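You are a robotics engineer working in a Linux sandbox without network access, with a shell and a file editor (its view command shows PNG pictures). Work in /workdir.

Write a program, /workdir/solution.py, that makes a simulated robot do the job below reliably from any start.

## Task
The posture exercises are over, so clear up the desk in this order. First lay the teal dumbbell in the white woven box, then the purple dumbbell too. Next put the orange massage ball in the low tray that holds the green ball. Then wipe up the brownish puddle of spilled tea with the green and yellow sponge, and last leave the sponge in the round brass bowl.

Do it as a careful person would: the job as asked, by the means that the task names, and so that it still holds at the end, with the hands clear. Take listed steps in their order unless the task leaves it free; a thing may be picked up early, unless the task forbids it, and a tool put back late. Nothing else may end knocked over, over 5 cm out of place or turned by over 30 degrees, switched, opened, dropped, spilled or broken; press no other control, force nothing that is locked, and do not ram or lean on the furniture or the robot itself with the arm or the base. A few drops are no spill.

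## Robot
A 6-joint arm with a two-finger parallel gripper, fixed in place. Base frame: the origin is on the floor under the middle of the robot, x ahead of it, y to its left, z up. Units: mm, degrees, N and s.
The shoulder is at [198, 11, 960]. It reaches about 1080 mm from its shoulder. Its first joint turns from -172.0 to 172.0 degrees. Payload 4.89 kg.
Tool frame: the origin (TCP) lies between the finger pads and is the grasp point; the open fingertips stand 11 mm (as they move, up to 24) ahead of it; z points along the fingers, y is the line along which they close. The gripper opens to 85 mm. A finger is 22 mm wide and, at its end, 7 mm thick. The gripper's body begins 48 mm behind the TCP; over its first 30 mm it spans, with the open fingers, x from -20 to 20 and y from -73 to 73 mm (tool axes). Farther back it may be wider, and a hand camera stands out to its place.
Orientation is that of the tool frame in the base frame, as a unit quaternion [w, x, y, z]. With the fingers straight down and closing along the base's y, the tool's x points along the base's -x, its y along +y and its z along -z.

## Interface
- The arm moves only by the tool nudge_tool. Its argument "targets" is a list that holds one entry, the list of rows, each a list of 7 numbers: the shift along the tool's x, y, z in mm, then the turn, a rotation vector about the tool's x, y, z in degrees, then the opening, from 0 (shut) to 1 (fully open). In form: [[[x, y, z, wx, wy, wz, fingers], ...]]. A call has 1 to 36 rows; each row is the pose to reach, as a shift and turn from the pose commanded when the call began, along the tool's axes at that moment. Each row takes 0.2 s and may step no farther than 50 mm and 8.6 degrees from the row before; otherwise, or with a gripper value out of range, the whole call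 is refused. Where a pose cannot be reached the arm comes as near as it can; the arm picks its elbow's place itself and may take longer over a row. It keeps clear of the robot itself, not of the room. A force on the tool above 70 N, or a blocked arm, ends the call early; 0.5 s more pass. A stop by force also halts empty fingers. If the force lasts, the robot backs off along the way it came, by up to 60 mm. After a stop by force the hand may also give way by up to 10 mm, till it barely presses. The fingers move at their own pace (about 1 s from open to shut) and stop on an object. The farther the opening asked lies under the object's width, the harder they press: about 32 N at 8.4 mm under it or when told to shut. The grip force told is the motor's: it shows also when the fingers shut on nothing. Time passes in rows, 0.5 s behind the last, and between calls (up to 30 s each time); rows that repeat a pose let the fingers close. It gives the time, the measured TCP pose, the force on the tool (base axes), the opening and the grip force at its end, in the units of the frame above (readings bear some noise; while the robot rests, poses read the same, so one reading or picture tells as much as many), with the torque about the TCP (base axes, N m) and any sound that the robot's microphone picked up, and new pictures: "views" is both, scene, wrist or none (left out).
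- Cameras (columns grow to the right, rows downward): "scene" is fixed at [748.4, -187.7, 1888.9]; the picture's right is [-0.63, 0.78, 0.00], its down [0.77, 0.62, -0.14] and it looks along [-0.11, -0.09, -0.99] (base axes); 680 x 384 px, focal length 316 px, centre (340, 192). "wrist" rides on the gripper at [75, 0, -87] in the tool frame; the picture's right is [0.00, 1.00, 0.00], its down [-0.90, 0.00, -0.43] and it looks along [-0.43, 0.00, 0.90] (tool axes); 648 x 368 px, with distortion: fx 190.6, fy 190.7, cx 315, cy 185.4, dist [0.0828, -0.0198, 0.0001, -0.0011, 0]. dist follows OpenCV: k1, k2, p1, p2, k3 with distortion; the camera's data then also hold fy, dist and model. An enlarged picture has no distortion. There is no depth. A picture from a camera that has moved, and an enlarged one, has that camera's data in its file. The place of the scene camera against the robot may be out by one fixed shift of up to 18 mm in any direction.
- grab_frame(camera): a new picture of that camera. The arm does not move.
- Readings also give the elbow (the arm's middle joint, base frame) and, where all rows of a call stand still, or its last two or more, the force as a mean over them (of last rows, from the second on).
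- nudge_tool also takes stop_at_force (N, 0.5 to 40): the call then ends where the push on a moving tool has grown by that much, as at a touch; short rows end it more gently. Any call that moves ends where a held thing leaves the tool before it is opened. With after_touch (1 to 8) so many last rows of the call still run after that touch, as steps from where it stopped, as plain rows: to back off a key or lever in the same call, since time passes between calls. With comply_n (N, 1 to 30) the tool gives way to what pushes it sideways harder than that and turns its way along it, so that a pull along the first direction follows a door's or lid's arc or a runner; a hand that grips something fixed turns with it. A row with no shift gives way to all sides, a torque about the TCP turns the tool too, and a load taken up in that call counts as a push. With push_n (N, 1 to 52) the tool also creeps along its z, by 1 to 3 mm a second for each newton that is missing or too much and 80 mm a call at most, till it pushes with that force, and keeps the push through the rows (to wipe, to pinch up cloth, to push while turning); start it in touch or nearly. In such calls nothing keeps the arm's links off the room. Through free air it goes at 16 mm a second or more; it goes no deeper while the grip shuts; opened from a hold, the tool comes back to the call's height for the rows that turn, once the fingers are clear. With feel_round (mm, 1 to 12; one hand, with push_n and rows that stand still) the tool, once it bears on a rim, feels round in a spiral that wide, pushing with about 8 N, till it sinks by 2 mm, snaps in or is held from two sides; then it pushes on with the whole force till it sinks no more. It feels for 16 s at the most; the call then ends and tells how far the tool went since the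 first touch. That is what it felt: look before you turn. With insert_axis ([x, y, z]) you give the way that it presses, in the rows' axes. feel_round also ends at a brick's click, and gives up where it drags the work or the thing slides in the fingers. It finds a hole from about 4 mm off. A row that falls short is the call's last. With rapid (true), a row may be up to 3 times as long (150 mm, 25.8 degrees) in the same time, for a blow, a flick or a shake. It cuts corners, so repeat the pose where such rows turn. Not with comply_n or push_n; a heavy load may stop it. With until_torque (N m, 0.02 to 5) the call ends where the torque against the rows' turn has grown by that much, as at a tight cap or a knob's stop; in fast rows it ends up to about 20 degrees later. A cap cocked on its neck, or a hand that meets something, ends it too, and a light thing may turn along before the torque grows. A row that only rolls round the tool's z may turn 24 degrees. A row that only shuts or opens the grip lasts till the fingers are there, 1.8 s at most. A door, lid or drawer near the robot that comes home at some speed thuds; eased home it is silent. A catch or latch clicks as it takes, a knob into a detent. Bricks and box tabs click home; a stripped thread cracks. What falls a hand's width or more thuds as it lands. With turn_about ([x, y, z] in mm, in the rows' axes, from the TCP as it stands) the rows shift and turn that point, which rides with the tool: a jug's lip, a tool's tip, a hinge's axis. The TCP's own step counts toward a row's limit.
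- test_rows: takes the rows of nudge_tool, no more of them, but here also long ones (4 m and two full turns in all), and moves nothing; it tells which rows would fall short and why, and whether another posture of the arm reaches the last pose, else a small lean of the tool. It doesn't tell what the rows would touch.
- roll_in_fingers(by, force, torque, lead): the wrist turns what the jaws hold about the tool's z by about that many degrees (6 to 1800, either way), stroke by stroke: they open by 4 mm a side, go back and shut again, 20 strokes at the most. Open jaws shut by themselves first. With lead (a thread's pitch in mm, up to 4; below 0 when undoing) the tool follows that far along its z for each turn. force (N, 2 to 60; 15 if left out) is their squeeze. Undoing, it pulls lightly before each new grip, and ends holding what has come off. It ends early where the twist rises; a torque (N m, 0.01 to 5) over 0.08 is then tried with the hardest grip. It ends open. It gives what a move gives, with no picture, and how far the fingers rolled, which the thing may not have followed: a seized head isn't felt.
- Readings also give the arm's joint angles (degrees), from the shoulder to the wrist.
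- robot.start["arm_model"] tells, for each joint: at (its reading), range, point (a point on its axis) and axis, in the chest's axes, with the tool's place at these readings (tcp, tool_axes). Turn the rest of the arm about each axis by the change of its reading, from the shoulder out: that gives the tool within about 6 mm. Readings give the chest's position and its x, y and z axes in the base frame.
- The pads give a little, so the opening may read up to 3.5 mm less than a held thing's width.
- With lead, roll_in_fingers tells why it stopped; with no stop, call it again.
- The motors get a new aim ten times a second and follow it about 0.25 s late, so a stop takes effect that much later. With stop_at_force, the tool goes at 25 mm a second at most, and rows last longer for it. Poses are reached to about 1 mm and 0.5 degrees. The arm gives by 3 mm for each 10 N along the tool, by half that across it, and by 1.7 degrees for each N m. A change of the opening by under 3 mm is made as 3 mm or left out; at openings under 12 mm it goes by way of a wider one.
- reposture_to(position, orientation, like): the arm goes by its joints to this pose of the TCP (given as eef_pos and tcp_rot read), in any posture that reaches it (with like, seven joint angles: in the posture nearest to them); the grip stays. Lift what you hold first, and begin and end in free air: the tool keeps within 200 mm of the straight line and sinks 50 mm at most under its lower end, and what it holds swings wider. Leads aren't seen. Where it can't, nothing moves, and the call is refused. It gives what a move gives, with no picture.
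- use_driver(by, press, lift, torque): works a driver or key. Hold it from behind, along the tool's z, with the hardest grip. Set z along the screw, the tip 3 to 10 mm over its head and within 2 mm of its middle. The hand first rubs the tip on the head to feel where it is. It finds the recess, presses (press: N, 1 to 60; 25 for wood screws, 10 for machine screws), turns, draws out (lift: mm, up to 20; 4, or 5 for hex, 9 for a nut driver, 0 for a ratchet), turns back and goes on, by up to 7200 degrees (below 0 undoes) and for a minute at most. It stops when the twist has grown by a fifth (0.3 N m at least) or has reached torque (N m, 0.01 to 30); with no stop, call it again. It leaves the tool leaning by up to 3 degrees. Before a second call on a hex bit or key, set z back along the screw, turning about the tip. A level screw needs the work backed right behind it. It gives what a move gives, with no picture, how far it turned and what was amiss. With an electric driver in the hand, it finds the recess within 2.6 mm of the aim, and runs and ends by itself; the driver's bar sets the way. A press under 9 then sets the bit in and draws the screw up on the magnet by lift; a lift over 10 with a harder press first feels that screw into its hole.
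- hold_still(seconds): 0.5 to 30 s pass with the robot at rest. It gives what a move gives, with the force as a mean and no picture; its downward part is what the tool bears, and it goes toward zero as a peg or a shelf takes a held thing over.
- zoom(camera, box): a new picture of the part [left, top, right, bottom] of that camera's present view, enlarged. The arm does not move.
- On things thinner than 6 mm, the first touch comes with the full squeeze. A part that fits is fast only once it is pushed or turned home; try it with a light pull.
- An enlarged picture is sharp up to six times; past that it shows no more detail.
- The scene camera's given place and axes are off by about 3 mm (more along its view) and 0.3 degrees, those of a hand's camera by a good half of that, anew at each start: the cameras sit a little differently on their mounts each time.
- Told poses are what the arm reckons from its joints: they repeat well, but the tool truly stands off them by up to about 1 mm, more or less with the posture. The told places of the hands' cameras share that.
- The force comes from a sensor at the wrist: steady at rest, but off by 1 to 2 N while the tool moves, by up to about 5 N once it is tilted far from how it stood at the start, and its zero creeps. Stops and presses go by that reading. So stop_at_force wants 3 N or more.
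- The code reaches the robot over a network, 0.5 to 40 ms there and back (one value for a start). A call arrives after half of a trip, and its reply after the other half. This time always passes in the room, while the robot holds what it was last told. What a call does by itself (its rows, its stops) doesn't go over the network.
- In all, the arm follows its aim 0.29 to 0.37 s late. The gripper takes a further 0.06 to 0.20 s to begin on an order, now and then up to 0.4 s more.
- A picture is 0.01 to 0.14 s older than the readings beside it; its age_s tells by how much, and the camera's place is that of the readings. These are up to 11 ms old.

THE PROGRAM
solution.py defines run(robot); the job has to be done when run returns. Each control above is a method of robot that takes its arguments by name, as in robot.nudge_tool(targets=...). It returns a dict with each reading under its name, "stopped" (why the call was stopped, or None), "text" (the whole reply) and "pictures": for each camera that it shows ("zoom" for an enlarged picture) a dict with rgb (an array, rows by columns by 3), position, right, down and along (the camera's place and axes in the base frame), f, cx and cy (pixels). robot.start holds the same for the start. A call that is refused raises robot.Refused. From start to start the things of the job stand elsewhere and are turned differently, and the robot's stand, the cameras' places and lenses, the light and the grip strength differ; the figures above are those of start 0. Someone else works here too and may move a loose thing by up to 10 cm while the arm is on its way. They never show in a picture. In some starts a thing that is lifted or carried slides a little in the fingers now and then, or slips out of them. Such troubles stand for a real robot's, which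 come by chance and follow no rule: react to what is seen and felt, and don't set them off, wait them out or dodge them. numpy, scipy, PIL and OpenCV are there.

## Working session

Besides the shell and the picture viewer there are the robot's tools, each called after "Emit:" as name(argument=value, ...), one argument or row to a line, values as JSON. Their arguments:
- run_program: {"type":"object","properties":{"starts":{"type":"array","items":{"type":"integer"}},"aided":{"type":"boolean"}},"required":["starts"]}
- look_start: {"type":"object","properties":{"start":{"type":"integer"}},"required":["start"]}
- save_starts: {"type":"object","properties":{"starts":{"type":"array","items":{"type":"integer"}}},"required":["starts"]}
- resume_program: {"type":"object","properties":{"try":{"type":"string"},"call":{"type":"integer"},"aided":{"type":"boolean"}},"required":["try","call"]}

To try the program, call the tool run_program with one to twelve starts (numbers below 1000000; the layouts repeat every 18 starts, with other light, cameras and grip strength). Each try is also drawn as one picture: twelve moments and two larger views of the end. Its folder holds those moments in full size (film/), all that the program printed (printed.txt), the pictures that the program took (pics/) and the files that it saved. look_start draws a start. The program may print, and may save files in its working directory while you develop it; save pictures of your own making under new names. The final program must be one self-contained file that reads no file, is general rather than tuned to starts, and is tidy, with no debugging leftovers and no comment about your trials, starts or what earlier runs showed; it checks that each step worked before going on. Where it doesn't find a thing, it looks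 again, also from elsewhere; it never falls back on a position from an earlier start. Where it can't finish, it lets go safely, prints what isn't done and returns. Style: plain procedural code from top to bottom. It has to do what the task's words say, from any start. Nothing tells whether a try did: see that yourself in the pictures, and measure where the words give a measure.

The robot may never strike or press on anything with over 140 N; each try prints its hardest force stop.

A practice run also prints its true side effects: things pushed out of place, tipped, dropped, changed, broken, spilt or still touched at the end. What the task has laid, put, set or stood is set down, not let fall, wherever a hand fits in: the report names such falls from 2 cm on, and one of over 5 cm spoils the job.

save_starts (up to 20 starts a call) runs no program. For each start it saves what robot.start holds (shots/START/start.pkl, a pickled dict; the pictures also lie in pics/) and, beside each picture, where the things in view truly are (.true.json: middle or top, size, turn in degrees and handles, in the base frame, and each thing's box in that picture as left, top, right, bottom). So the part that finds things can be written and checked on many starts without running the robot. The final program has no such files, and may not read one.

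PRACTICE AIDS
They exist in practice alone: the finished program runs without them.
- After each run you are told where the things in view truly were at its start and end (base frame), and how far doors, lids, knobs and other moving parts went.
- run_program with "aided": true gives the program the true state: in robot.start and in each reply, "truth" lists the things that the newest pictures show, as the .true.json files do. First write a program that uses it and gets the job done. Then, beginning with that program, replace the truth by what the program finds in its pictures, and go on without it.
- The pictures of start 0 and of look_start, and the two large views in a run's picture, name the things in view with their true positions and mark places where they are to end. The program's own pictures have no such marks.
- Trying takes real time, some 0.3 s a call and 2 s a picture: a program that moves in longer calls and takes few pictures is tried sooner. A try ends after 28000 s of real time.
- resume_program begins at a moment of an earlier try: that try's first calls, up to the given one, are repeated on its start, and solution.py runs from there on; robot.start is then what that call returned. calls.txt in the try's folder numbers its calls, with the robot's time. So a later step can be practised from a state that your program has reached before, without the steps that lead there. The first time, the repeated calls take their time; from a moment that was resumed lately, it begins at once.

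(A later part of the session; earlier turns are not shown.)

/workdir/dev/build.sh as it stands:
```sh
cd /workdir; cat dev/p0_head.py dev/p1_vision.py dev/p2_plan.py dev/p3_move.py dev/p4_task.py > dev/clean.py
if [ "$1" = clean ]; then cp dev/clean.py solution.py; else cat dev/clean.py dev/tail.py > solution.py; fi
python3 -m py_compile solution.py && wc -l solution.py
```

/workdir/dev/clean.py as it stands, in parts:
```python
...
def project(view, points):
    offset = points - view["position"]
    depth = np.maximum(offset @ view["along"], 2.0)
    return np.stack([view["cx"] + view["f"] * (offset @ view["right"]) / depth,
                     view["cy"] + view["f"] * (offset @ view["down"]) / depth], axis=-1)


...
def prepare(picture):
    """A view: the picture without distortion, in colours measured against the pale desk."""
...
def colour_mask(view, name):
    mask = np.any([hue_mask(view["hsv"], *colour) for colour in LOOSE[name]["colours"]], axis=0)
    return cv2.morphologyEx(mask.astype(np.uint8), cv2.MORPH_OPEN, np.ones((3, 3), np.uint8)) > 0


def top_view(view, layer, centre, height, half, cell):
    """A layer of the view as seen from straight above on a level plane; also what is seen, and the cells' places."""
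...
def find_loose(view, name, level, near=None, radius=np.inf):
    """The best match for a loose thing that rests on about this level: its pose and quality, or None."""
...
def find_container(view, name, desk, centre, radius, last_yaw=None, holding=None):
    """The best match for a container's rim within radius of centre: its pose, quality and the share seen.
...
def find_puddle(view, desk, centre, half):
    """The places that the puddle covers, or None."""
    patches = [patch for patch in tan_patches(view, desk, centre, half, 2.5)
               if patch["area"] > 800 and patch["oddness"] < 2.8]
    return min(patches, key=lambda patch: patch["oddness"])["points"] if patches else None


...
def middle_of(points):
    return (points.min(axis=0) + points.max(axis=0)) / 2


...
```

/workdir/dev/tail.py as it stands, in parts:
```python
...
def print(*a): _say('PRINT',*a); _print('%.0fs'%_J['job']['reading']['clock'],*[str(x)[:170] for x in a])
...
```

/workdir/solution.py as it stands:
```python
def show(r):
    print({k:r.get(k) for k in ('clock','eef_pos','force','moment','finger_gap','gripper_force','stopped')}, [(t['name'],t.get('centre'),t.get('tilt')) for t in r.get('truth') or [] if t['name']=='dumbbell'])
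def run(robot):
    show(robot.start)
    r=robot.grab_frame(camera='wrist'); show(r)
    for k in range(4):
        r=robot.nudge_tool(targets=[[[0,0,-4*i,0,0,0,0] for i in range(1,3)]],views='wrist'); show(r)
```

Emit:
resume_program(
  try="017_start1009",
  call=26,
  aided=true,
)

```text
start 1009: the program ran to its end; ended at 56 s after 5 calls; force stops 0; side effects: sponge was laid on the spill, not wiped over it; dumbbell was let fall 2 cm into its place; picture: runs/018_start1009/film.png
truly, at the start (base frame, mm): dumbbell middle [667.0, -224.0, 748.0], turned -172.0 degrees; woven box middle [720.0, -600.0, 782.0], turned -90.0 degrees; dumbbell middle [750.0, -369.0, 741.0], turned 3.0 degrees; massage ball middle [801.0, -68.0, 746.0], turned -56.0 degrees; ball tray top [922.0, -198.0, 721.0], turned -89.0 degrees; sponge middle [645.0, -87.0, 731.0]; medium metal bowl middle [982.0, 89.0, 748.0], turned -2.0 degrees
truly, at the end (base frame, mm): dumbbell middle [677.0, -258.0, 748.0], turned -170.0 degrees; woven box middle [720.0, -600.0, 782.0], turned -90.0 degrees; dumbbell middle [750.0, -369.0, 741.0], turned 3.0 degrees; massage ball middle [801.0, -68.0, 746.0], turned -56.0 degrees; ball tray top [922.0, -198.0, 721.0], turned -89.0 degrees; sponge middle [645.0, -87.0, 731.0]; medium metal bowl middle [982.0, 89.0, 748.0], turned -2.0 degrees; massage ball middle [923.0, -238.0, 752.0], turned -89.0 degrees; ball tray middle [922.0, -198.0, 730.0], turned -89.0 degrees; timer dial middle [924.0, -366.0, 759.0], turned to 0.0 degrees (shut 0.0, open 270.0); stretch timer middle [920.0, -400.0, 733.0], turned -90.0 degrees; start key middle [907.0, -445.0, 751.0], slid to -0.0 (shut 0.0, open 2.0); resistance tube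 grip middle [1048.0, -104.0, 728.0], turned -90.0 degrees; hourglass middle [1035.0, -505.0, 777.0], turned -90.0 degrees
truly, parts that move: timer dial turns from 0 (shut) to 270 (open) degrees: 0 at the start, 0 to 0 on the way, 0 at the end; start key slides from 0 (shut) to 2 (open) mm: -0 at the start, -0 to -0 on the way, -0 at the end
{'clock': 50.5, 'eef_pos': [676.7, -259.0, 753.9], 'force': [0.2, -1.8, -0.1], 'moment': [-0.08, -0.05, 0.03], 'finger_gap': 28.8, 'gripper_force': 37.6, 'stopped': None} [('dumbbell', [673.0, -260.0, 748.0], 60), ('dumbbell', [750.0, -369.0, 741.0], 0)]
{'clock': None, 'eef_pos': None, 'force': None, 'moment': None, 'finger_gap': None, 'gripper_force': None, 'stopped': None} [('dumbbell', [673.0, -260.0, 748.0], 60), ('dumbbell', [750.0, -369.0, 741.0], 0)]
{'clock': 51.6, 'eef_pos': [677.0, -256.7, 754.4], 'force': [0.2, 0.6, -19.8], 'moment': [-0.08, -0.07, 0.02], 'finger_gap': 28.8, 'gripper_force': 37.5, 'stopped': None} [('dumbbell', [673.0, -258.0, 748.0], 60), ('dumbbell', [750.0, -369.0, 741.0], 0)]
{'clock': 52.7, 'eef_pos': [679.1, -257.3, 769.5], 'force': [-0.9, 0.3, -20.9], 'moment': [-0.04, -0.21, -0.02], 'finger_gap': 28.8, 'gripper_force': 37.7, 'stopped': None} [('dumbbell', [675.0, -258.0, 763.0], 60), ('dumbbell', [750.0, -369.0, 741.0], 0)]
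{'clock': 54.6, 'eef_pos': [681.5, -257.1, 781.8], 'force': [-0.8, 0.7, -1.4], 'moment': [-0.01, -0.08, 0.03], 'finger_gap': 20.8, 'gripper_force': 37.5, 'stopped': 'stopped in row 2: the held thing left the tool; the commanded pose is now the measured one'} [('dumbbell', [677.0, -258.0, 748.0], 60), ('dumbbell', [750.0, -369.0, 741.0], 0)]
{'clock': 55.5, 'eef_pos': [682.9, -257.0, 789.3], 'force': [0.0, -0.1, -0.4], 'moment': [0.01, 0.0, -0.01], 'finger_gap': 0.0, 'gripper_force': 30.7, 'stopped': 'stopped in row 2: the held thing left the tool; the commanded pose is now the measured one'} [('dumbbell', [677.0, -258.0, 748.0], 60), ('dumbbell', [750.0, -369.0, 741.0], 0)]
```

Emit:
resume_program(
  try="017_start1009",
  call=28,
  aided=true,
)

```text
start 1009: the program ran to its end; ended at 59 s after 5 calls; force stops 0; side effects: dumbbell is still touched; sponge was laid on the spill, not wiped over it; picture: runs/019_start1009/film.png
truly, at the start (base frame, mm): dumbbell middle [667.0, -224.0, 748.0], turned -172.0 degrees; woven box middle [720.0, -600.0, 782.0], turned -90.0 degrees; dumbbell middle [750.0, -369.0, 741.0], turned 3.0 degrees; massage ball middle [801.0, -68.0, 746.0], turned -56.0 degrees; ball tray top [922.0, -198.0, 721.0], turned -89.0 degrees; sponge middle [645.0, -87.0, 731.0]; medium metal bowl middle [982.0, 89.0, 748.0], turned -2.0 degrees
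truly, at the end (base frame, mm): dumbbell middle [678.0, -258.0, 803.0], turned -170.0 degrees; woven box middle [720.0, -600.0, 782.0], turned -90.0 degrees; dumbbell middle [750.0, -369.0, 741.0], turned 3.0 degrees; massage ball middle [801.0, -68.0, 746.0], turned -56.0 degrees; ball tray top [922.0, -198.0, 721.0], turned -89.0 degrees; sponge middle [645.0, -87.0, 731.0]; medium metal bowl middle [982.0, 89.0, 748.0], turned -2.0 degrees; massage ball middle [923.0, -238.0, 752.0], turned -89.0 degrees; ball tray middle [922.0, -198.0, 730.0], turned -89.0 degrees; timer dial middle [924.0, -366.0, 759.0], turned to 0.0 degrees (shut 0.0, open 270.0); stretch timer middle [920.0, -400.0, 733.0], turned -90.0 degrees; start key middle [907.0, -445.0, 751.0], slid to -0.0 (shut 0.0, open 2.0); resistance tube grip middle [1048.0, -104.0, 728.0], turned -90.0 degrees; hourglass middle [1035.0, -505.0, 777.0], turned -90.0 degrees
truly, parts that move: timer dial turns from 0 (shut) to 270 (open) degrees: 0 at the start, 0 to 0 on the way, 0 at the end; start key slides from 0 (shut) to 2 (open) mm: -0 at the start, -0 to -0 on the way, -0 at the end
{'clock': 54.9, 'eef_pos': [676.9, -258.1, 783.3], 'force': [0.1, 0.2, -21.1], 'moment': [-0.02, -0.05, -0.02], 'finger_gap': 28.8, 'gripper_force': 37.6, 'stopped': None} [('dumbbell', [673.0, -259.0, 777.0], 60), ('dumbbell', [750.0, -369.0, 741.0], 0)]
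{'clock': None, 'eef_pos': None, 'force': None, 'moment': None, 'finger_gap': None, 'gripper_force': None, 'stopped': None} [('dumbbell', [673.0, -259.0, 777.0], 60), ('dumbbell', [750.0, -369.0, 741.0], 0)]
{'clock': 56.0, 'eef_pos': [678.3, -257.6, 791.3], 'force': [-0.5, -0.2, -20.1], 'moment': [0.03, -0.14, -0.01], 'finger_gap': 28.8, 'gripper_force': 37.7, 'stopped': None} [('dumbbell', [674.0, -259.0, 780.0], 60), ('dumbbell', [750.0, -369.0, 741.0], 0)]
{'clock': 57.0, 'eef_pos': [679.4, -257.8, 798.7], 'force': [0.1, 0.4, -20.7], 'moment': [-0.05, -0.05, -0.01], 'finger_gap': 28.8, 'gripper_force': 37.1, 'stopped': None} [('dumbbell', [675.0, -259.0, 788.0], 60), ('dumbbell', [750.0, -369.0, 741.0], 0)]
{'clock': 58.1, 'eef_pos': [680.9, -257.2, 806.8], 'force': [-0.8, 0.2, -20.5], 'moment': [-0.02, -0.18, -0.01], 'finger_gap': 28.8, 'gripper_force': 37.8, 'stopped': None} [('dumbbell', [677.0, -258.0, 796.0], 60), ('dumbbell', [750.0, -369.0, 741.0], 0)]
{'clock': 59.2, 'eef_pos': [681.9, -257.1, 814.3], 'force': [-0.4, 0.4, -21.0], 'moment': [-0.04, -0.12, -0.01], 'finger_gap': 28.8, 'gripper_force': 38.0, 'stopped': None} [('dumbbell', [678.0, -258.0, 803.0], 60), ('dumbbell', [750.0, -369.0, 741.0], 0)]
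```

```bash
cd /workdir; sh dev/build.sh clean; cmp solution.py runs/017_start1000/solution.py && echo same; cat > dev/t_after.py <<'E'
import sys,glob,json,cv2,numpy as np
sys.path.insert(0,'dev'); import clean as C
from PIL import Image
def load(p):
    j=json.load(open(p[:-4]+'.json')); j['rgb']=np.array(Image.open(p).convert('RGB')); return j
tiles=[]
for d in sorted(glob.glob(sys.argv[1])):
    sc=sorted(glob.glob(d+'/pics/*_scene.png')); wr=sorted(glob.glob(d+'/pics/*_wrist.png'))
    v0=C.prepare(load(sc[1])); wet=C.find_puddle(v0,715,np.array([850,-140,960.]),700); c=C.middle_of(wet)
    best=None
    for p in wr[::-1][:9]:
        v=C.prepare(load(p))
        if np.linalg.norm(v['position'][:2]-c)<110 and v['position'][2]>950: best=v; break
    col=[]
    for v in (v0,best,C.prepare(load(sc[-1]))):
        rgb,seen,pl=C.top_view(v,v['rgb'],c,715,130,1.25); col.append(np.clip(rgb[::-1,:,::-1]*215,0,255).astype('u1'))
    im=np.hstack(col).copy(); cv2.putText(im,d.split('start')[1],(5,20),0,.6,(0,0,255),2); tiles.append(im)
cv2.imwrite('dev/t.png',np.vstack([np.hstack(tiles[i:i+2]) for i in range(0,len(tiles),2)]))
E
head -c 600 runs/017_start1000/pics/006_wrist.json; python3 dev/t_after.py 'runs/017_*'
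```

```text
1411 solution.py
same
{"position": [703.3, -191.8, 1083.3], "right": [0.4715, 0.8819, 0.0039], "down": [0.7935, -0.4262, 0.4346], "along": [0.3849, -0.2019, -0.9006], "f": 190.6, "cx": 315.0, "cy": 185.4, "fy": 190.7, "dist": [0.0828, -0.0198, 0.0001, -0.0011, 0], "model": "radial", "age_s": 0.019}
```

View /workdir/dev/t.png

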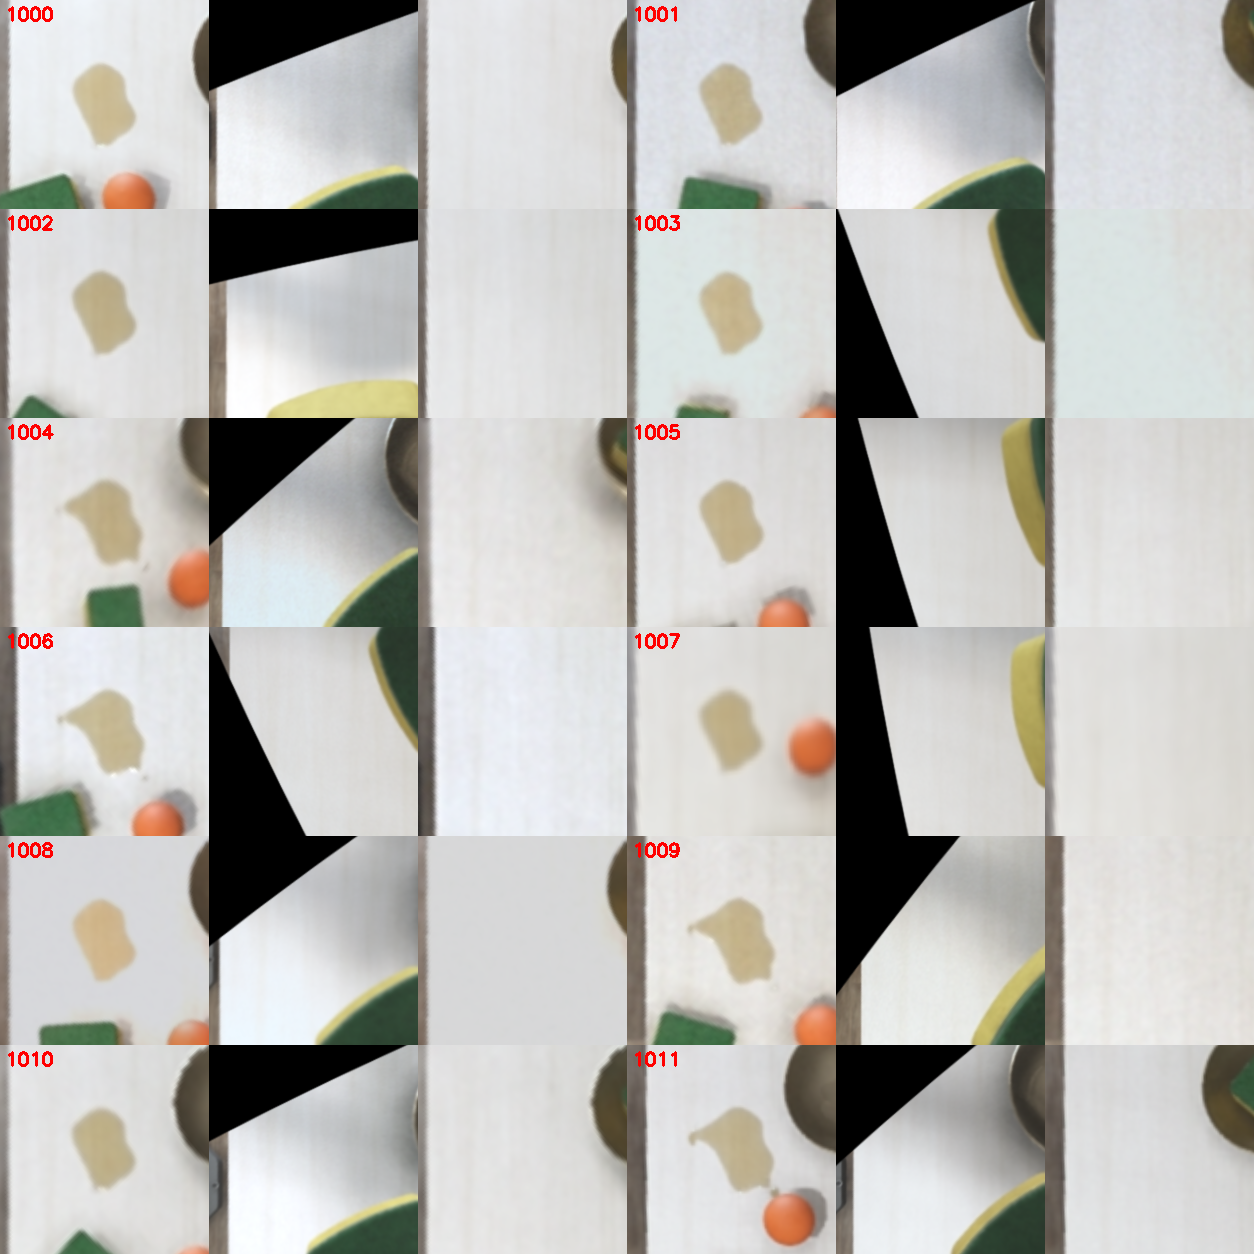

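Emit:
run_program(
  starts=[1012,1013,1014,1015,1016,1017,20481,137777,350003,512346,777781,999983],
)

```text
start 1012: the program ran to its end; ended at 279 s after 146 calls; force stops 0; side effects: none; picture: runs/020_start1012/film.png
truly, at the start (base frame, mm): dumbbell middle [675.0, -153.0, 748.0], turned 170.0 degrees; woven box middle [666.0, -485.0, 782.0], turned 85.0 degrees; dumbbell middle [632.0, -270.0, 741.0], turned -174.0 degrees; massage ball middle [750.0, 25.0, 746.0], turned 46.0 degrees; ball tray top [910.0, -70.0, 721.0], turned -90.0 degrees; sponge middle [579.0, -15.0, 731.0]; medium metal bowl middle [891.0, 204.0, 748.0], turned 127.0 degrees
truly, at the end (base frame, mm): dumbbell middle [670.0, -433.0, 756.0], turned 175.0 degrees; woven box middle [666.0, -485.0, 782.0], turned 85.0 degrees; dumbbell middle [672.0, -509.0, 749.0], turned 176.0 degrees; massage ball middle [907.0, -34.0, 752.0], turned 5.0 degrees; ball tray top [910.0, -70.0, 721.0], turned -90.0 degrees; sponge middle [892.0, 203.0, 746.0]; medium metal bowl middle [891.0, 204.0, 748.0], turned 127.0 degrees
truly, parts that move: timer dial turns from 0 (shut) to 270 (open) degrees: 0 at the start, 0 to 0 on the way, 0 at the end; start key slides from 0 (shut) to 2 (open) mm: -0 at the start, -0 to -0 on the way, -0 at the end
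Done.

start 1013: the program ran to its end; ended at 267 s after 141 calls; force stops 0; side effects: none; picture: runs/020_start1013/film.png
truly, at the start (base frame, mm): dumbbell middle [665.0, -173.0, 748.0], turned 173.0 degrees; woven box middle [620.0, -550.0, 782.0], turned -90.0 degrees; dumbbell middle [647.0, -306.0, 741.0], turned -6.0 degrees; massage ball middle [702.0, 19.0, 746.0], turned 102.0 degrees; ball tray top [860.0, -120.0, 721.0], turned -90.0 degrees; sponge middle [574.0, -38.0, 731.0]; medium metal bowl middle [866.0, 187.0, 748.0], turned -2.0 degrees
truly, at the end (base frame, mm): dumbbell middle [620.0, -498.0, 756.0], turned 180.0 degrees; woven box middle [620.0, -550.0, 782.0], turned -90.0 degrees; dumbbell middle [627.0, -578.0, 749.0], turned 0.0 degrees; massage ball middle [859.0, -83.0, 752.0], turned 59.0 degrees; ball tray top [860.0, -120.0, 721.0], turned -90.0 degrees; sponge middle [870.0, 186.0, 747.0]; medium metal bowl middle [866.0, 187.0, 748.0], turned -2.0 degrees
truly, parts that move: timer dial turns from 0 (shut) to 270 (open) degrees: 0 at the start, 0 to 0 on the way, 0 at the end; start key slides from 0 (shut) to 2 (open) mm: -0 at the start, -0 to -0 on the way, -0 at the end
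Done.

start 1014: the program ran to its end; ended at 342 s after 171 calls; force stops 0; side effects: none; picture: runs/020_start1014/film.png
truly, at the start (base frame, mm): dumbbell middle [610.0, -200.0, 748.0], turned 0.0 degrees; woven box middle [620.0, -550.0, 782.0], turned -90.0 degrees; dumbbell middle [610.0, -320.0, 741.0], turned 0.0 degrees; massage ball middle [649.0, -116.0, 746.0], turned 96.0 degrees; ball tray top [839.0, -144.0, 721.0], turned 89.0 degrees; sponge middle [555.0, -13.0, 731.0]; medium metal bowl middle [809.0, 164.0, 748.0], turned 16.0 degrees
truly, at the end (base frame, mm): dumbbell middle [622.0, -499.0, 756.0], turned -1.0 degrees; woven box middle [620.0, -550.0, 782.0], turned -90.0 degrees; dumbbell middle [627.0, -588.0, 749.0], turned 0.0 degrees; massage ball middle [838.0, -179.0, 752.0], turned 145.0 degrees; ball tray top [839.0, -144.0, 721.0], turned 89.0 degrees; sponge middle [811.0, 161.0, 746.0]; medium metal bowl middle [809.0, 164.0, 748.0], turned 16.0 degrees
truly, parts that move: timer dial turns from 0 (shut) to 270 (open) degrees: 0 at the start, 0 to 0 on the way, 0 at the end; start key slides from 0 (shut) to 2 (open) mm: -0 at the start, -0 to -0 on the way, -0 at the end
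leave the sponge in the bowl: there is no room or reach to grasp the sponge
leave the sponge in the bowl: there is no room or reach to grasp the sponge
leave the sponge in the bowl: there is no room or reach to grasp the sponge
leave the sponge in the bowl: there is no room or reach to grasp the sponge
Not done: leave the sponge in the bowl

start 1015: the program ran to its end; ended at 300 s after 157 calls; force stops 0; side effects: none; picture: runs/020_start1015/film.png
truly, at the start (base frame, mm): dumbbell middle [699.0, -211.0, 748.0], turned 168.0 degrees; woven box middle [670.0, -550.0, 782.0], turned -90.0 degrees; dumbbell middle [660.0, -320.0, 741.0], turned 0.0 degrees; massage ball middle [777.0, -103.0, 746.0], turned 100.0 degrees; ball tray top [902.0, -74.0, 721.0], turned 94.0 degrees; sponge middle [650.0, -26.0, 731.0]; medium metal bowl middle [925.0, 170.0, 748.0], turned 107.0 degrees
truly, at the end (base frame, mm): dumbbell middle [671.0, -499.0, 756.0], turned 180.0 degrees; woven box middle [670.0, -550.0, 782.0], turned -90.0 degrees; dumbbell middle [679.0, -581.0, 749.0], turned 0.0 degrees; massage ball middle [904.0, -110.0, 752.0], turned 150.0 degrees; ball tray top [902.0, -74.0, 721.0], turned 94.0 degrees; sponge middle [927.0, 168.0, 746.0]; medium metal bowl middle [925.0, 170.0, 748.0], turned 107.0 degrees
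truly, parts that move: timer dial turns from 0 (shut) to 270 (open) degrees: 0 at the start, 0 to 0 on the way, 0 at the end; start key slides from 0 (shut) to 2 (open) mm: -0 at the start, -0 to -0 on the way, -0 at the end
lay the purple dumbbell in the box: stopped in row 5: the held thing left the tool; the commanded pose is now the measured one
Done.

start 1016: the program ran to its end; ended at 265 s after 141 calls; force stops 0; side effects: none; picture: runs/020_start1016/film.png
truly, at the start (base frame, mm): dumbbell middle [665.0, -223.0, 748.0], turned 169.0 degrees; woven box middle [670.0, -550.0, 782.0], turned -90.0 degrees; dumbbell middle [725.0, -331.0, 741.0], turned 175.0 degrees; massage ball middle [766.0, 7.0, 746.0], turned -108.0 degrees; ball tray top [910.0, -120.0, 721.0], turned -90.0 degrees; sponge middle [651.0, -61.0, 731.0]; medium metal bowl middle [1010.0, 148.0, 748.0], turned -102.0 degrees
truly, at the end (base frame, mm): dumbbell middle [671.0, -501.0, 756.0], turned 179.0 degrees; woven box middle [670.0, -550.0, 782.0], turned -90.0 degrees; dumbbell middle [668.0, -613.0, 749.0], turned 165.0 degrees; massage ball middle [908.0, -84.0, 752.0], turned -138.0 degrees; ball tray top [910.0, -120.0, 721.0], turned -90.0 degrees; sponge middle [1013.0, 145.0, 747.0]; medium metal bowl middle [1010.0, 148.0, 748.0], turned -102.0 degrees
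truly, parts that move: timer dial turns from 0 (shut) to 270 (open) degrees: 0 at the start, 0 to 0 on the way, 0 at the end; start key slides from 0 (shut) to 2 (open) mm: -0 at the start, -0 to -0 on the way, -0 at the end; left pedal turns from 0 (shut) to 360 (open) degrees: -0 at the start, -0 to -0 on the way, -0 at the end
Done.

start 1017: the program ran to its end; ended at 276 s after 145 calls; force stops 0; side effects: none; picture: runs/020_start1017/film.png
truly, at the start (base frame, mm): dumbbell middle [694.0, -173.0, 748.0], turned 174.0 degrees; woven box middle [670.0, -550.0, 782.0], turned -90.0 degrees; dumbbell middle [660.0, -320.0, 741.0], turned 0.0 degrees; massage ball middle [737.0, -34.0, 746.0], turned -126.0 degrees; ball tray top [910.0, -120.0, 721.0], turned -90.0 degrees; sponge middle [577.0, -48.0, 731.0]; medium metal bowl middle [879.0, 156.0, 748.0], turned 55.0 degrees
truly, at the end (base frame, mm): dumbbell middle [670.0, -497.0, 756.0], turned 179.0 degrees; woven box middle [670.0, -550.0, 782.0], turned -90.0 degrees; dumbbell middle [677.0, -579.0, 749.0], turned 1.0 degrees; massage ball middle [909.0, -83.0, 752.0], turned 179.0 degrees; ball tray top [910.0, -120.0, 721.0], turned -90.0 degrees; sponge middle [881.0, 154.0, 746.0]; medium metal bowl middle [879.0, 156.0, 748.0], turned 55.0 degrees
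truly, parts that move: timer dial turns from 0 (shut) to 270 (open) degrees: 0 at the start, 0 to 0 on the way, 0 at the end; start key slides from 0 (shut) to 2 (open) mm: -0 at the start, -0 to -0 on the way, -0 at the end
Done.

start 20481: the program ran to its end; ended at 272 s after 141 calls; force stops 0; side effects: none; picture: runs/020_start20481/film.png
truly, at the start (base frame, mm): dumbbell middle [660.0, -150.0, 748.0], turned 0.0 degrees; woven box middle [670.0, -500.0, 782.0], turned -90.0 degrees; dumbbell middle [694.0, -252.0, 741.0], turned -169.0 degrees; massage ball middle [721.0, 19.0, 746.0], turned -89.0 degrees; ball tray top [870.0, -71.0, 721.0], turned 0.0 degrees; sponge middle [620.0, -30.0, 731.0]; medium metal bowl middle [985.0, 222.0, 748.0], turned 94.0 degrees
truly, at the end (base frame, mm): dumbbell middle [670.0, -448.0, 756.0], turned 0.0 degrees; woven box middle [670.0, -500.0, 782.0], turned -90.0 degrees; dumbbell middle [677.0, -530.0, 749.0], turned -179.0 degrees; massage ball middle [833.0, -71.0, 752.0], turned -39.0 degrees; ball tray top [870.0, -71.0, 721.0], turned 0.0 degrees; sponge middle [987.0, 221.0, 747.0]; medium metal bowl middle [985.0, 222.0, 748.0], turned 94.0 degrees
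truly, parts that move: timer dial turns from 0 (shut) to 270 (open) degrees: 0 at the start, 0 to 0 on the way, 0 at the end; start key slides from 0 (shut) to 2 (open) mm: -0 at the start, -0 to -0 on the way, -0 at the end
Done.

start 137777: the program ran to its end; ended at 269 s after 140 calls; force stops 0; side effects: none; picture: runs/020_start137777/film.png
truly, at the start (base frame, mm): dumbbell middle [665.0, -173.0, 748.0], turned 173.0 degrees; woven box middle [620.0, -550.0, 782.0], turned -90.0 degrees; dumbbell middle [647.0, -306.0, 741.0], turned -6.0 degrees; massage ball middle [702.0, 19.0, 746.0], turned 102.0 degrees; ball tray top [860.0, -120.0, 721.0], turned -90.0 degrees; sponge middle [574.0, -38.0, 731.0]; medium metal bowl middle [866.0, 187.0, 748.0], turned -2.0 degrees
truly, at the end (base frame, mm): dumbbell middle [619.0, -500.0, 756.0], turned 180.0 degrees; woven box middle [620.0, -551.0, 782.0], turned -90.0 degrees; dumbbell middle [628.0, -592.0, 749.0], turned 1.0 degrees; massage ball middle [858.0, -84.0, 752.0], turned 59.0 degrees; ball tray top [860.0, -120.0, 721.0], turned -90.0 degrees; sponge middle [869.0, 183.0, 747.0]; medium metal bowl middle [866.0, 187.0, 748.0], turned -2.0 degrees
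truly, parts that move: timer dial turns from 0 (shut) to 270 (open) degrees: 0 at the start, 0 to 0 on the way, 0 at the end; start key slides from 0 (shut) to 2 (open) mm: -0 at the start, -0 to -0 on the way, -0 at the end
Done.

start 350003: the program ran to its end; ended at 279 s after 142 calls; force stops 0; side effects: none; picture: runs/020_start350003/film.png
truly, at the start (base frame, mm): dumbbell middle [660.0, -200.0, 748.0], turned 0.0 degrees; woven box middle [670.0, -550.0, 782.0], turned -90.0 degrees; dumbbell middle [631.0, -317.0, 741.0], turned -25.0 degrees; massage ball middle [750.0, -70.0, 746.0], turned -90.0 degrees; ball tray top [882.0, -54.0, 721.0], turned -111.0 degrees; sponge middle [650.0, -40.0, 731.0]; medium metal bowl middle [841.0, 169.0, 748.0], turned 10.0 degrees
truly, at the end (base frame, mm): dumbbell middle [669.0, -499.0, 756.0], turned 0.0 degrees; woven box middle [670.0, -550.0, 782.0], turned -90.0 degrees; dumbbell middle [676.0, -599.0, 749.0], turned -15.0 degrees; massage ball middle [894.0, -21.0, 752.0], turned -157.0 degrees; ball tray top [882.0, -54.0, 721.0], turned -112.0 degrees; sponge middle [842.0, 167.0, 746.0]; medium metal bowl middle [841.0, 169.0, 748.0], turned 10.0 degrees
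truly, parts that move: timer dial turns from 0 (shut) to 270 (open) degrees: 0 at the start, 0 to 0 on the way, 0 at the end; start key slides from 0 (shut) to 2 (open) mm: -0 at the start, -0 to -0 on the way, -0 at the end; left pedal turns from 0 (shut) to 360 (open) degrees: -0 at the start, -0 to -0 on the way, -0 at the end
Done.

start 512346: the program ran to its end; ended at 276 s after 140 calls; force stops 0; side effects: none; picture: runs/020_start512346/film.png
truly, at the start (base frame, mm): dumbbell middle [702.0, -228.0, 748.0], turned -172.0 degrees; woven box middle [720.0, -550.0, 782.0], turned -90.0 degrees; dumbbell middle [710.0, -320.0, 741.0], turned 0.0 degrees; massage ball middle [833.0, -87.0, 746.0], turned 111.0 degrees; ball tray top [960.0, -120.0, 721.0], turned -90.0 degrees; sponge middle [638.0, -63.0, 731.0]; medium metal bowl middle [1063.0, 160.0, 748.0], turned -172.0 degrees
truly, at the end (base frame, mm): dumbbell middle [720.0, -497.0, 756.0], turned 180.0 degrees; woven box middle [720.0, -550.0, 782.0], turned -90.0 degrees; dumbbell middle [726.0, -588.0, 749.0], turned 0.0 degrees; massage ball middle [959.0, -84.0, 752.0], turned 80.0 degrees; ball tray top [960.0, -120.0, 721.0], turned -90.0 degrees; sponge middle [1066.0, 161.0, 746.0]; medium metal bowl middle [1063.0, 160.0, 748.0], turned -172.0 degrees
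truly, parts that move: timer dial turns from 0 (shut) to 270 (open) degrees: 0 at the start, 0 to 0 on the way, 0 at the end; start key slides from 0 (shut) to 2 (open) mm: -0 at the start, -0 to -0 on the way, -0 at the end
Done.

start 777781: the program ran to its end; ended at 304 s after 155 calls; force stops 0; side effects: none; picture: runs/020_start777781/film.png
truly, at the start (base frame, mm): dumbbell middle [667.0, -224.0, 748.0], turned -172.0 degrees; woven box middle [720.0, -600.0, 782.0], turned -90.0 degrees; dumbbell middle [750.0, -369.0, 741.0], turned 3.0 degrees; massage ball middle [801.0, -68.0, 746.0], turned -56.0 degrees; ball tray top [922.0, -198.0, 721.0], turned -89.0 degrees; sponge middle [645.0, -87.0, 731.0]; medium metal bowl middle [982.0, 89.0, 748.0], turned -2.0 degrees
truly, at the end (base frame, mm): dumbbell middle [720.0, -550.0, 756.0], turned 0.0 degrees; woven box middle [721.0, -600.0, 782.0], turned -90.0 degrees; dumbbell middle [714.0, -638.0, 749.0], turned -1.0 degrees; massage ball middle [920.0, -162.0, 752.0], turned 70.0 degrees; ball tray top [922.0, -198.0, 721.0], turned -89.0 degrees; sponge middle [985.0, 88.0, 746.0]; medium metal bowl middle [982.0, 89.0, 748.0], turned -2.0 degrees
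truly, parts that move: timer dial turns from 0 (shut) to 270 (open) degrees: 0 at the start, 0 to 0 on the way, 0 at the end; start key slides from 0 (shut) to 2 (open) mm: -0 at the start, -0 to -0 on the way, -0 at the end
lay the teal dumbbell in the box: stopped in row 6: the held thing left the tool; the commanded pose is now the measured one
Done.

start 999983: the program ran to its end; ended at 280 s after 148 calls; force stops 0; side effects: none; picture: runs/020_start999983/film.png
truly, at the start (base frame, mm): dumbbell middle [660.0, -200.0, 748.0], turned 0.0 degrees; woven box middle [670.0, -550.0, 782.0], turned -90.0 degrees; dumbbell middle [631.0, -317.0, 741.0], turned -25.0 degrees; massage ball middle [750.0, -70.0, 746.0], turned -90.0 degrees; ball tray top [882.0, -54.0, 721.0], turned -112.0 degrees; sponge middle [650.0, -40.0, 731.0]; medium metal bowl middle [841.0, 169.0, 748.0], turned 10.0 degrees
truly, at the end (base frame, mm): dumbbell middle [670.0, -501.0, 756.0], turned 0.0 degrees; woven box middle [670.0, -550.0, 782.0], turned -90.0 degrees; dumbbell middle [677.0, -592.0, 749.0], turned 0.0 degrees; massage ball middle [892.0, -22.0, 752.0], turned -148.0 degrees; ball tray top [882.0, -54.0, 721.0], turned -112.0 degrees; sponge middle [840.0, 165.0, 746.0]; medium metal bowl middle [841.0, 169.0, 748.0], turned 10.0 degrees
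truly, parts that move: timer dial turns from 0 (shut) to 270 (open) degrees: 0 at the start, 0 to 0 on the way, 0 at the end; start key slides from 0 (shut) to 2 (open) mm: -0 at the start, -0 to -0 on the way, -0 at the end
Done.
```

```bash
cd /workdir; ls runs/020_start1014/pics/*.png | tail -22 | xargs -n1 basename | tr '\n' ' '; tail -42 runs/020_start1014/calls.txt | tr '\n' ';'; cat > dev/t_1014.py <<'E'
import sys,glob,json,cv2,numpy as np
sys.path.insert(0,'dev'); import clean as C
from PIL import Image
np.set_printoptions(precision=1,suppress=True)
def load(p):
    j=json.load(open(p[:-4]+'.json')); j['rgb']=np.array(Image.open(p).convert('RGB')); return j
d='runs/020_start1014'
for p in sorted(glob.glob(d+'/pics/*_scene.png'))[1:]:
    v=C.prepare(load(p)); mid=np.array([850,-140,960.])
    b=C.find_container(v,'bowl',715,mid,750); s=C.find_loose(v,'sponge',715,mid,750)
    print(p[-14:], 'bowl',b['pose'][0],'%.2f %.2f'%(b['quality'],b['share']),'sponge',s and (s['pose'][0],'%.2f'%s['quality']))
E
python3 dev/t_1014.py
```

```text
088_wrist.png 090_wrist.png 099_wrist.png 130_wrist.png 161_wrist.png 163_wrist.png 168_wrist.png 172_wrist.png 175_scene.png 176_zoom.png 178_wrist.png 183_scene.png 184_zoom.png 186_wrist.png 191_scene.png 192_zoom.png 194_wrist.png 199_scene.png 200_zoom.png 202_wrist.png 206_scene.png 207_zoom.png 130 249.6 s grab_frame;131 252.4 s nudge_tool;132 252.4 s grab_frame;133 253.7 s nudge_tool;134 257.6 s nudge_tool;135 261.7 s nudge_tool;136 261.8 s grab_frame;137 264.2 s nudge_tool;138 266.1 s nudge_tool;139 268.4 s nudge_tool;140 268.4 s grab_frame;141 274.7 s nudge_tool;142 274.7 s grab_frame;143 276.1 s zoom;144 282.1 s nudge_tool;145 282.1 s grab_frame;146 285.0 s hold_still;147 286.1 s nudge_tool;148 291.6 s nudge_tool;149 291.6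 s grab_frame;150 292.9 s zoom;151 298.8 s nudge_tool;152 298.8 s grab_frame;153 301.6 s hold_still;154 302.7 s nudge_tool;155 308.2 s nudge_tool;156 308.2 s grab_frame;157 309.4 s zoom;158 315.3 s nudge_tool;159 315.3 s grab_frame;160 318.1 s hold_still;161 319.2 s nudge_tool;162 324.7 s nudge_tool;163 324.7 s grab_frame;164 326.0 s zoom;165 331.8 s nudge_tool;166 331.9 s grab_frame;167 334.7 s hold_still;168 335.8 s nudge_tool;169 341.3 s nudge_tool;170 341.3 s grab_frame;171 342.4 s zoom;/002_scene.png bowl [797.4 156.3 715. ] 0.75 1.00 sponge (array([543.5, -18. , 731. ]), '0.98')
/175_scene.png bowl [797.3 156.1 715. ] 0.80 1.00 sponge (array([ 807.6, -107.7,  731. ]), '0.55')
/183_scene.png bowl [797.2 156.  715. ] 0.81 1.00 sponge (array([ 807.6, -107.7,  731. ]), '0.55')
/191_scene.png bowl [797.2 156.1 715. ] 0.81 1.00 sponge (array([ 807.6, -107.6,  731. ]), '0.55')
/199_scene.png bowl [797.3 155.9 715. ] 0.80 1.00 sponge (array([ 807.5, -107.5,  731. ]), '0.56')
/206_scene.png bowl [797.2 155.9 715. ] 0.80 1.00 sponge (array([ 807.5, -107.6,  731. ]), '0.56')
```

View /workdir/runs/020_start1014/film.png

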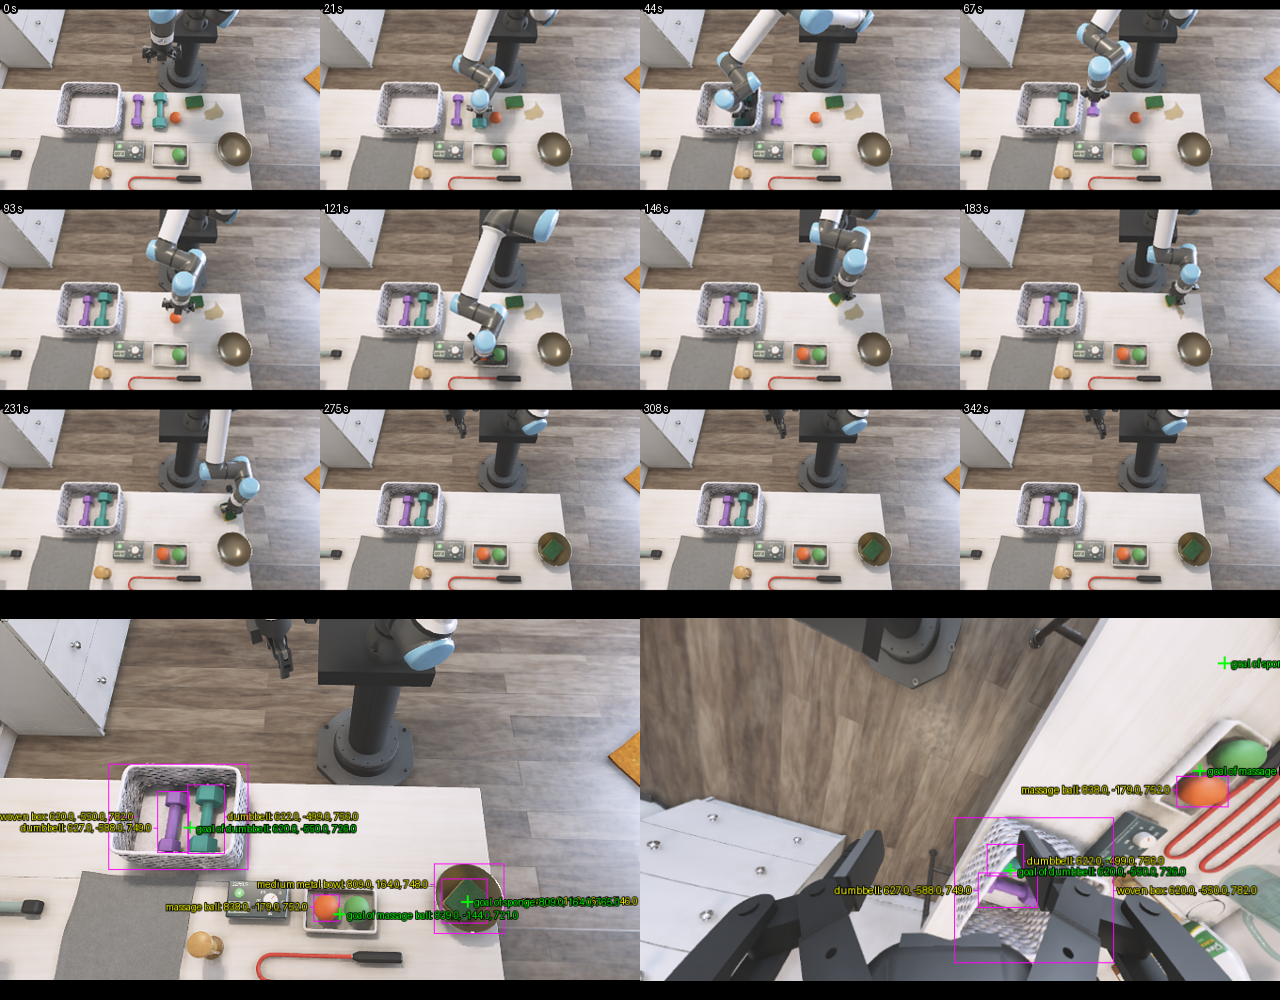

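```bash
cd /workdir; cat > dev/t_sp.py <<'E'
import sys,glob,json,cv2,numpy as np
sys.path.insert(0,'dev'); import clean as C
from PIL import Image
np.set_printoptions(precision=1,suppress=True)
def load(p):
    j=json.load(open(p[:-4]+'.json')); j['rgb']=np.array(Image.open(p).convert('RGB')); return j
full=list(C.LOOSE['sponge']['colours']); rows=[]; tiles=[]
for d in sorted(glob.glob('runs/01[2567]_*')+glob.glob('runs/020_*')):
    sc=sorted(glob.glob(d+'/pics/*_scene.png')); v=C.prepare(load(sc[-1])); v0=C.prepare(load(sc[1])); mid=np.array([850,-140,960.])
    b=C.find_container(v,'bowl',715,mid,750)['pose'][0]; g=C.find_loose(v0,'green ball',715,mid,750)['pose'][0]
    q=lambda r:r['quality'] if r else 0
    C.LOOSE['sponge']['colours']=full
    s0=C.find_loose(v0,'sponge',715,mid,750)
    r=[q(s0),q(C.find_loose(v0,'green ball',715,s0['pose'][0],50)),q(C.find_loose(v,'sponge',715,b,60)),q(C.find_loose(v,'sponge',715,g,50)),q(C.find_loose(v,'green ball',715,g,50)),q(C.find_loose(v,'green ball',715,b,60))]
    m1=C.colour_mask(v,'sponge')
    C.LOOSE['sponge']['colours']=full[:2]
    r+=[q(C.find_loose(v,'sponge',715,b,60))]; m2=C.colour_mask(v,'sponge')
    rows.append(r)
    if r[2]<0.75:
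        print(d,np.round(r,2).tolist())
        u,w=C.project(v,b+[0,0,40]).astype(int); cut=lambda a:cv2.resize(np.pad(a,((60,60),(60,60),(0,0)))[w+15:w+105,u+15:u+105],(180,180),interpolation=0)
        tiles.append(np.vstack([cut(np.clip(v['rgb'][...,::-1]*230,0,255).astype('u1')),cut(np.dstack([m1,m2,m1]).astype('u1')*255)]))
rows=np.array(rows); print(len(rows))
for k,n in enumerate(['desk sponge as sponge','desk sponge as ball','bowl sponge all bands','ball as sponge','ball as ball','bowl sponge as ball','bowl sponge green only']): print(n,np.percentile(rows[:,k],[0,10,50,90,100]).round(2).tolist())
print('max of both',np.percentile(np.maximum(rows[:,2],rows[:,6]),[0,10,50]).round(2).tolist(), 'margin over ball',np.min(np.maximum(rows[:,2],rows[:,6])-rows[:,5]))
cv2.imwrite('dev/t.png',np.hstack(tiles[:8]))
E
python3 dev/t_sp.py
```

```text
runs/012_start24 [0.95, 0.61, 0.68, 0.56, 0.91, 0.57, 0.96]
runs/016_start46 [0.94, 0.6, 0.7, 0.55, 0.87, 0.75, 0.77]
runs/017_start1006 [0.97, 0.6, 0.65, 0.56, 0.9, 0.56, 0.95]
runs/020_start1014 [0.98, 0.61, 0.52, 0.56, 0.95, 0.61, 0.88]
60
desk sponge as sponge [0.82, 0.88, 0.94, 0.97, 0.98]
desk sponge as ball [0.59, 0.59, 0.61, 0.64, 0.68]
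bowl sponge all bands [0.52, 0.83, 0.92, 0.96, 0.97]
ball as sponge [0.5, 0.51, 0.53, 0.56, 0.57]
ball as ball [0.84, 0.87, 0.92, 0.94, 0.97]
bowl sponge as ball [0.56, 0.57, 0.58, 0.63, 0.75]
bowl sponge green only [0.59, 0.72, 0.83, 0.95, 0.97]
max of both [0.77, 0.89, 0.93] margin over ball 0.023595023595023634
```

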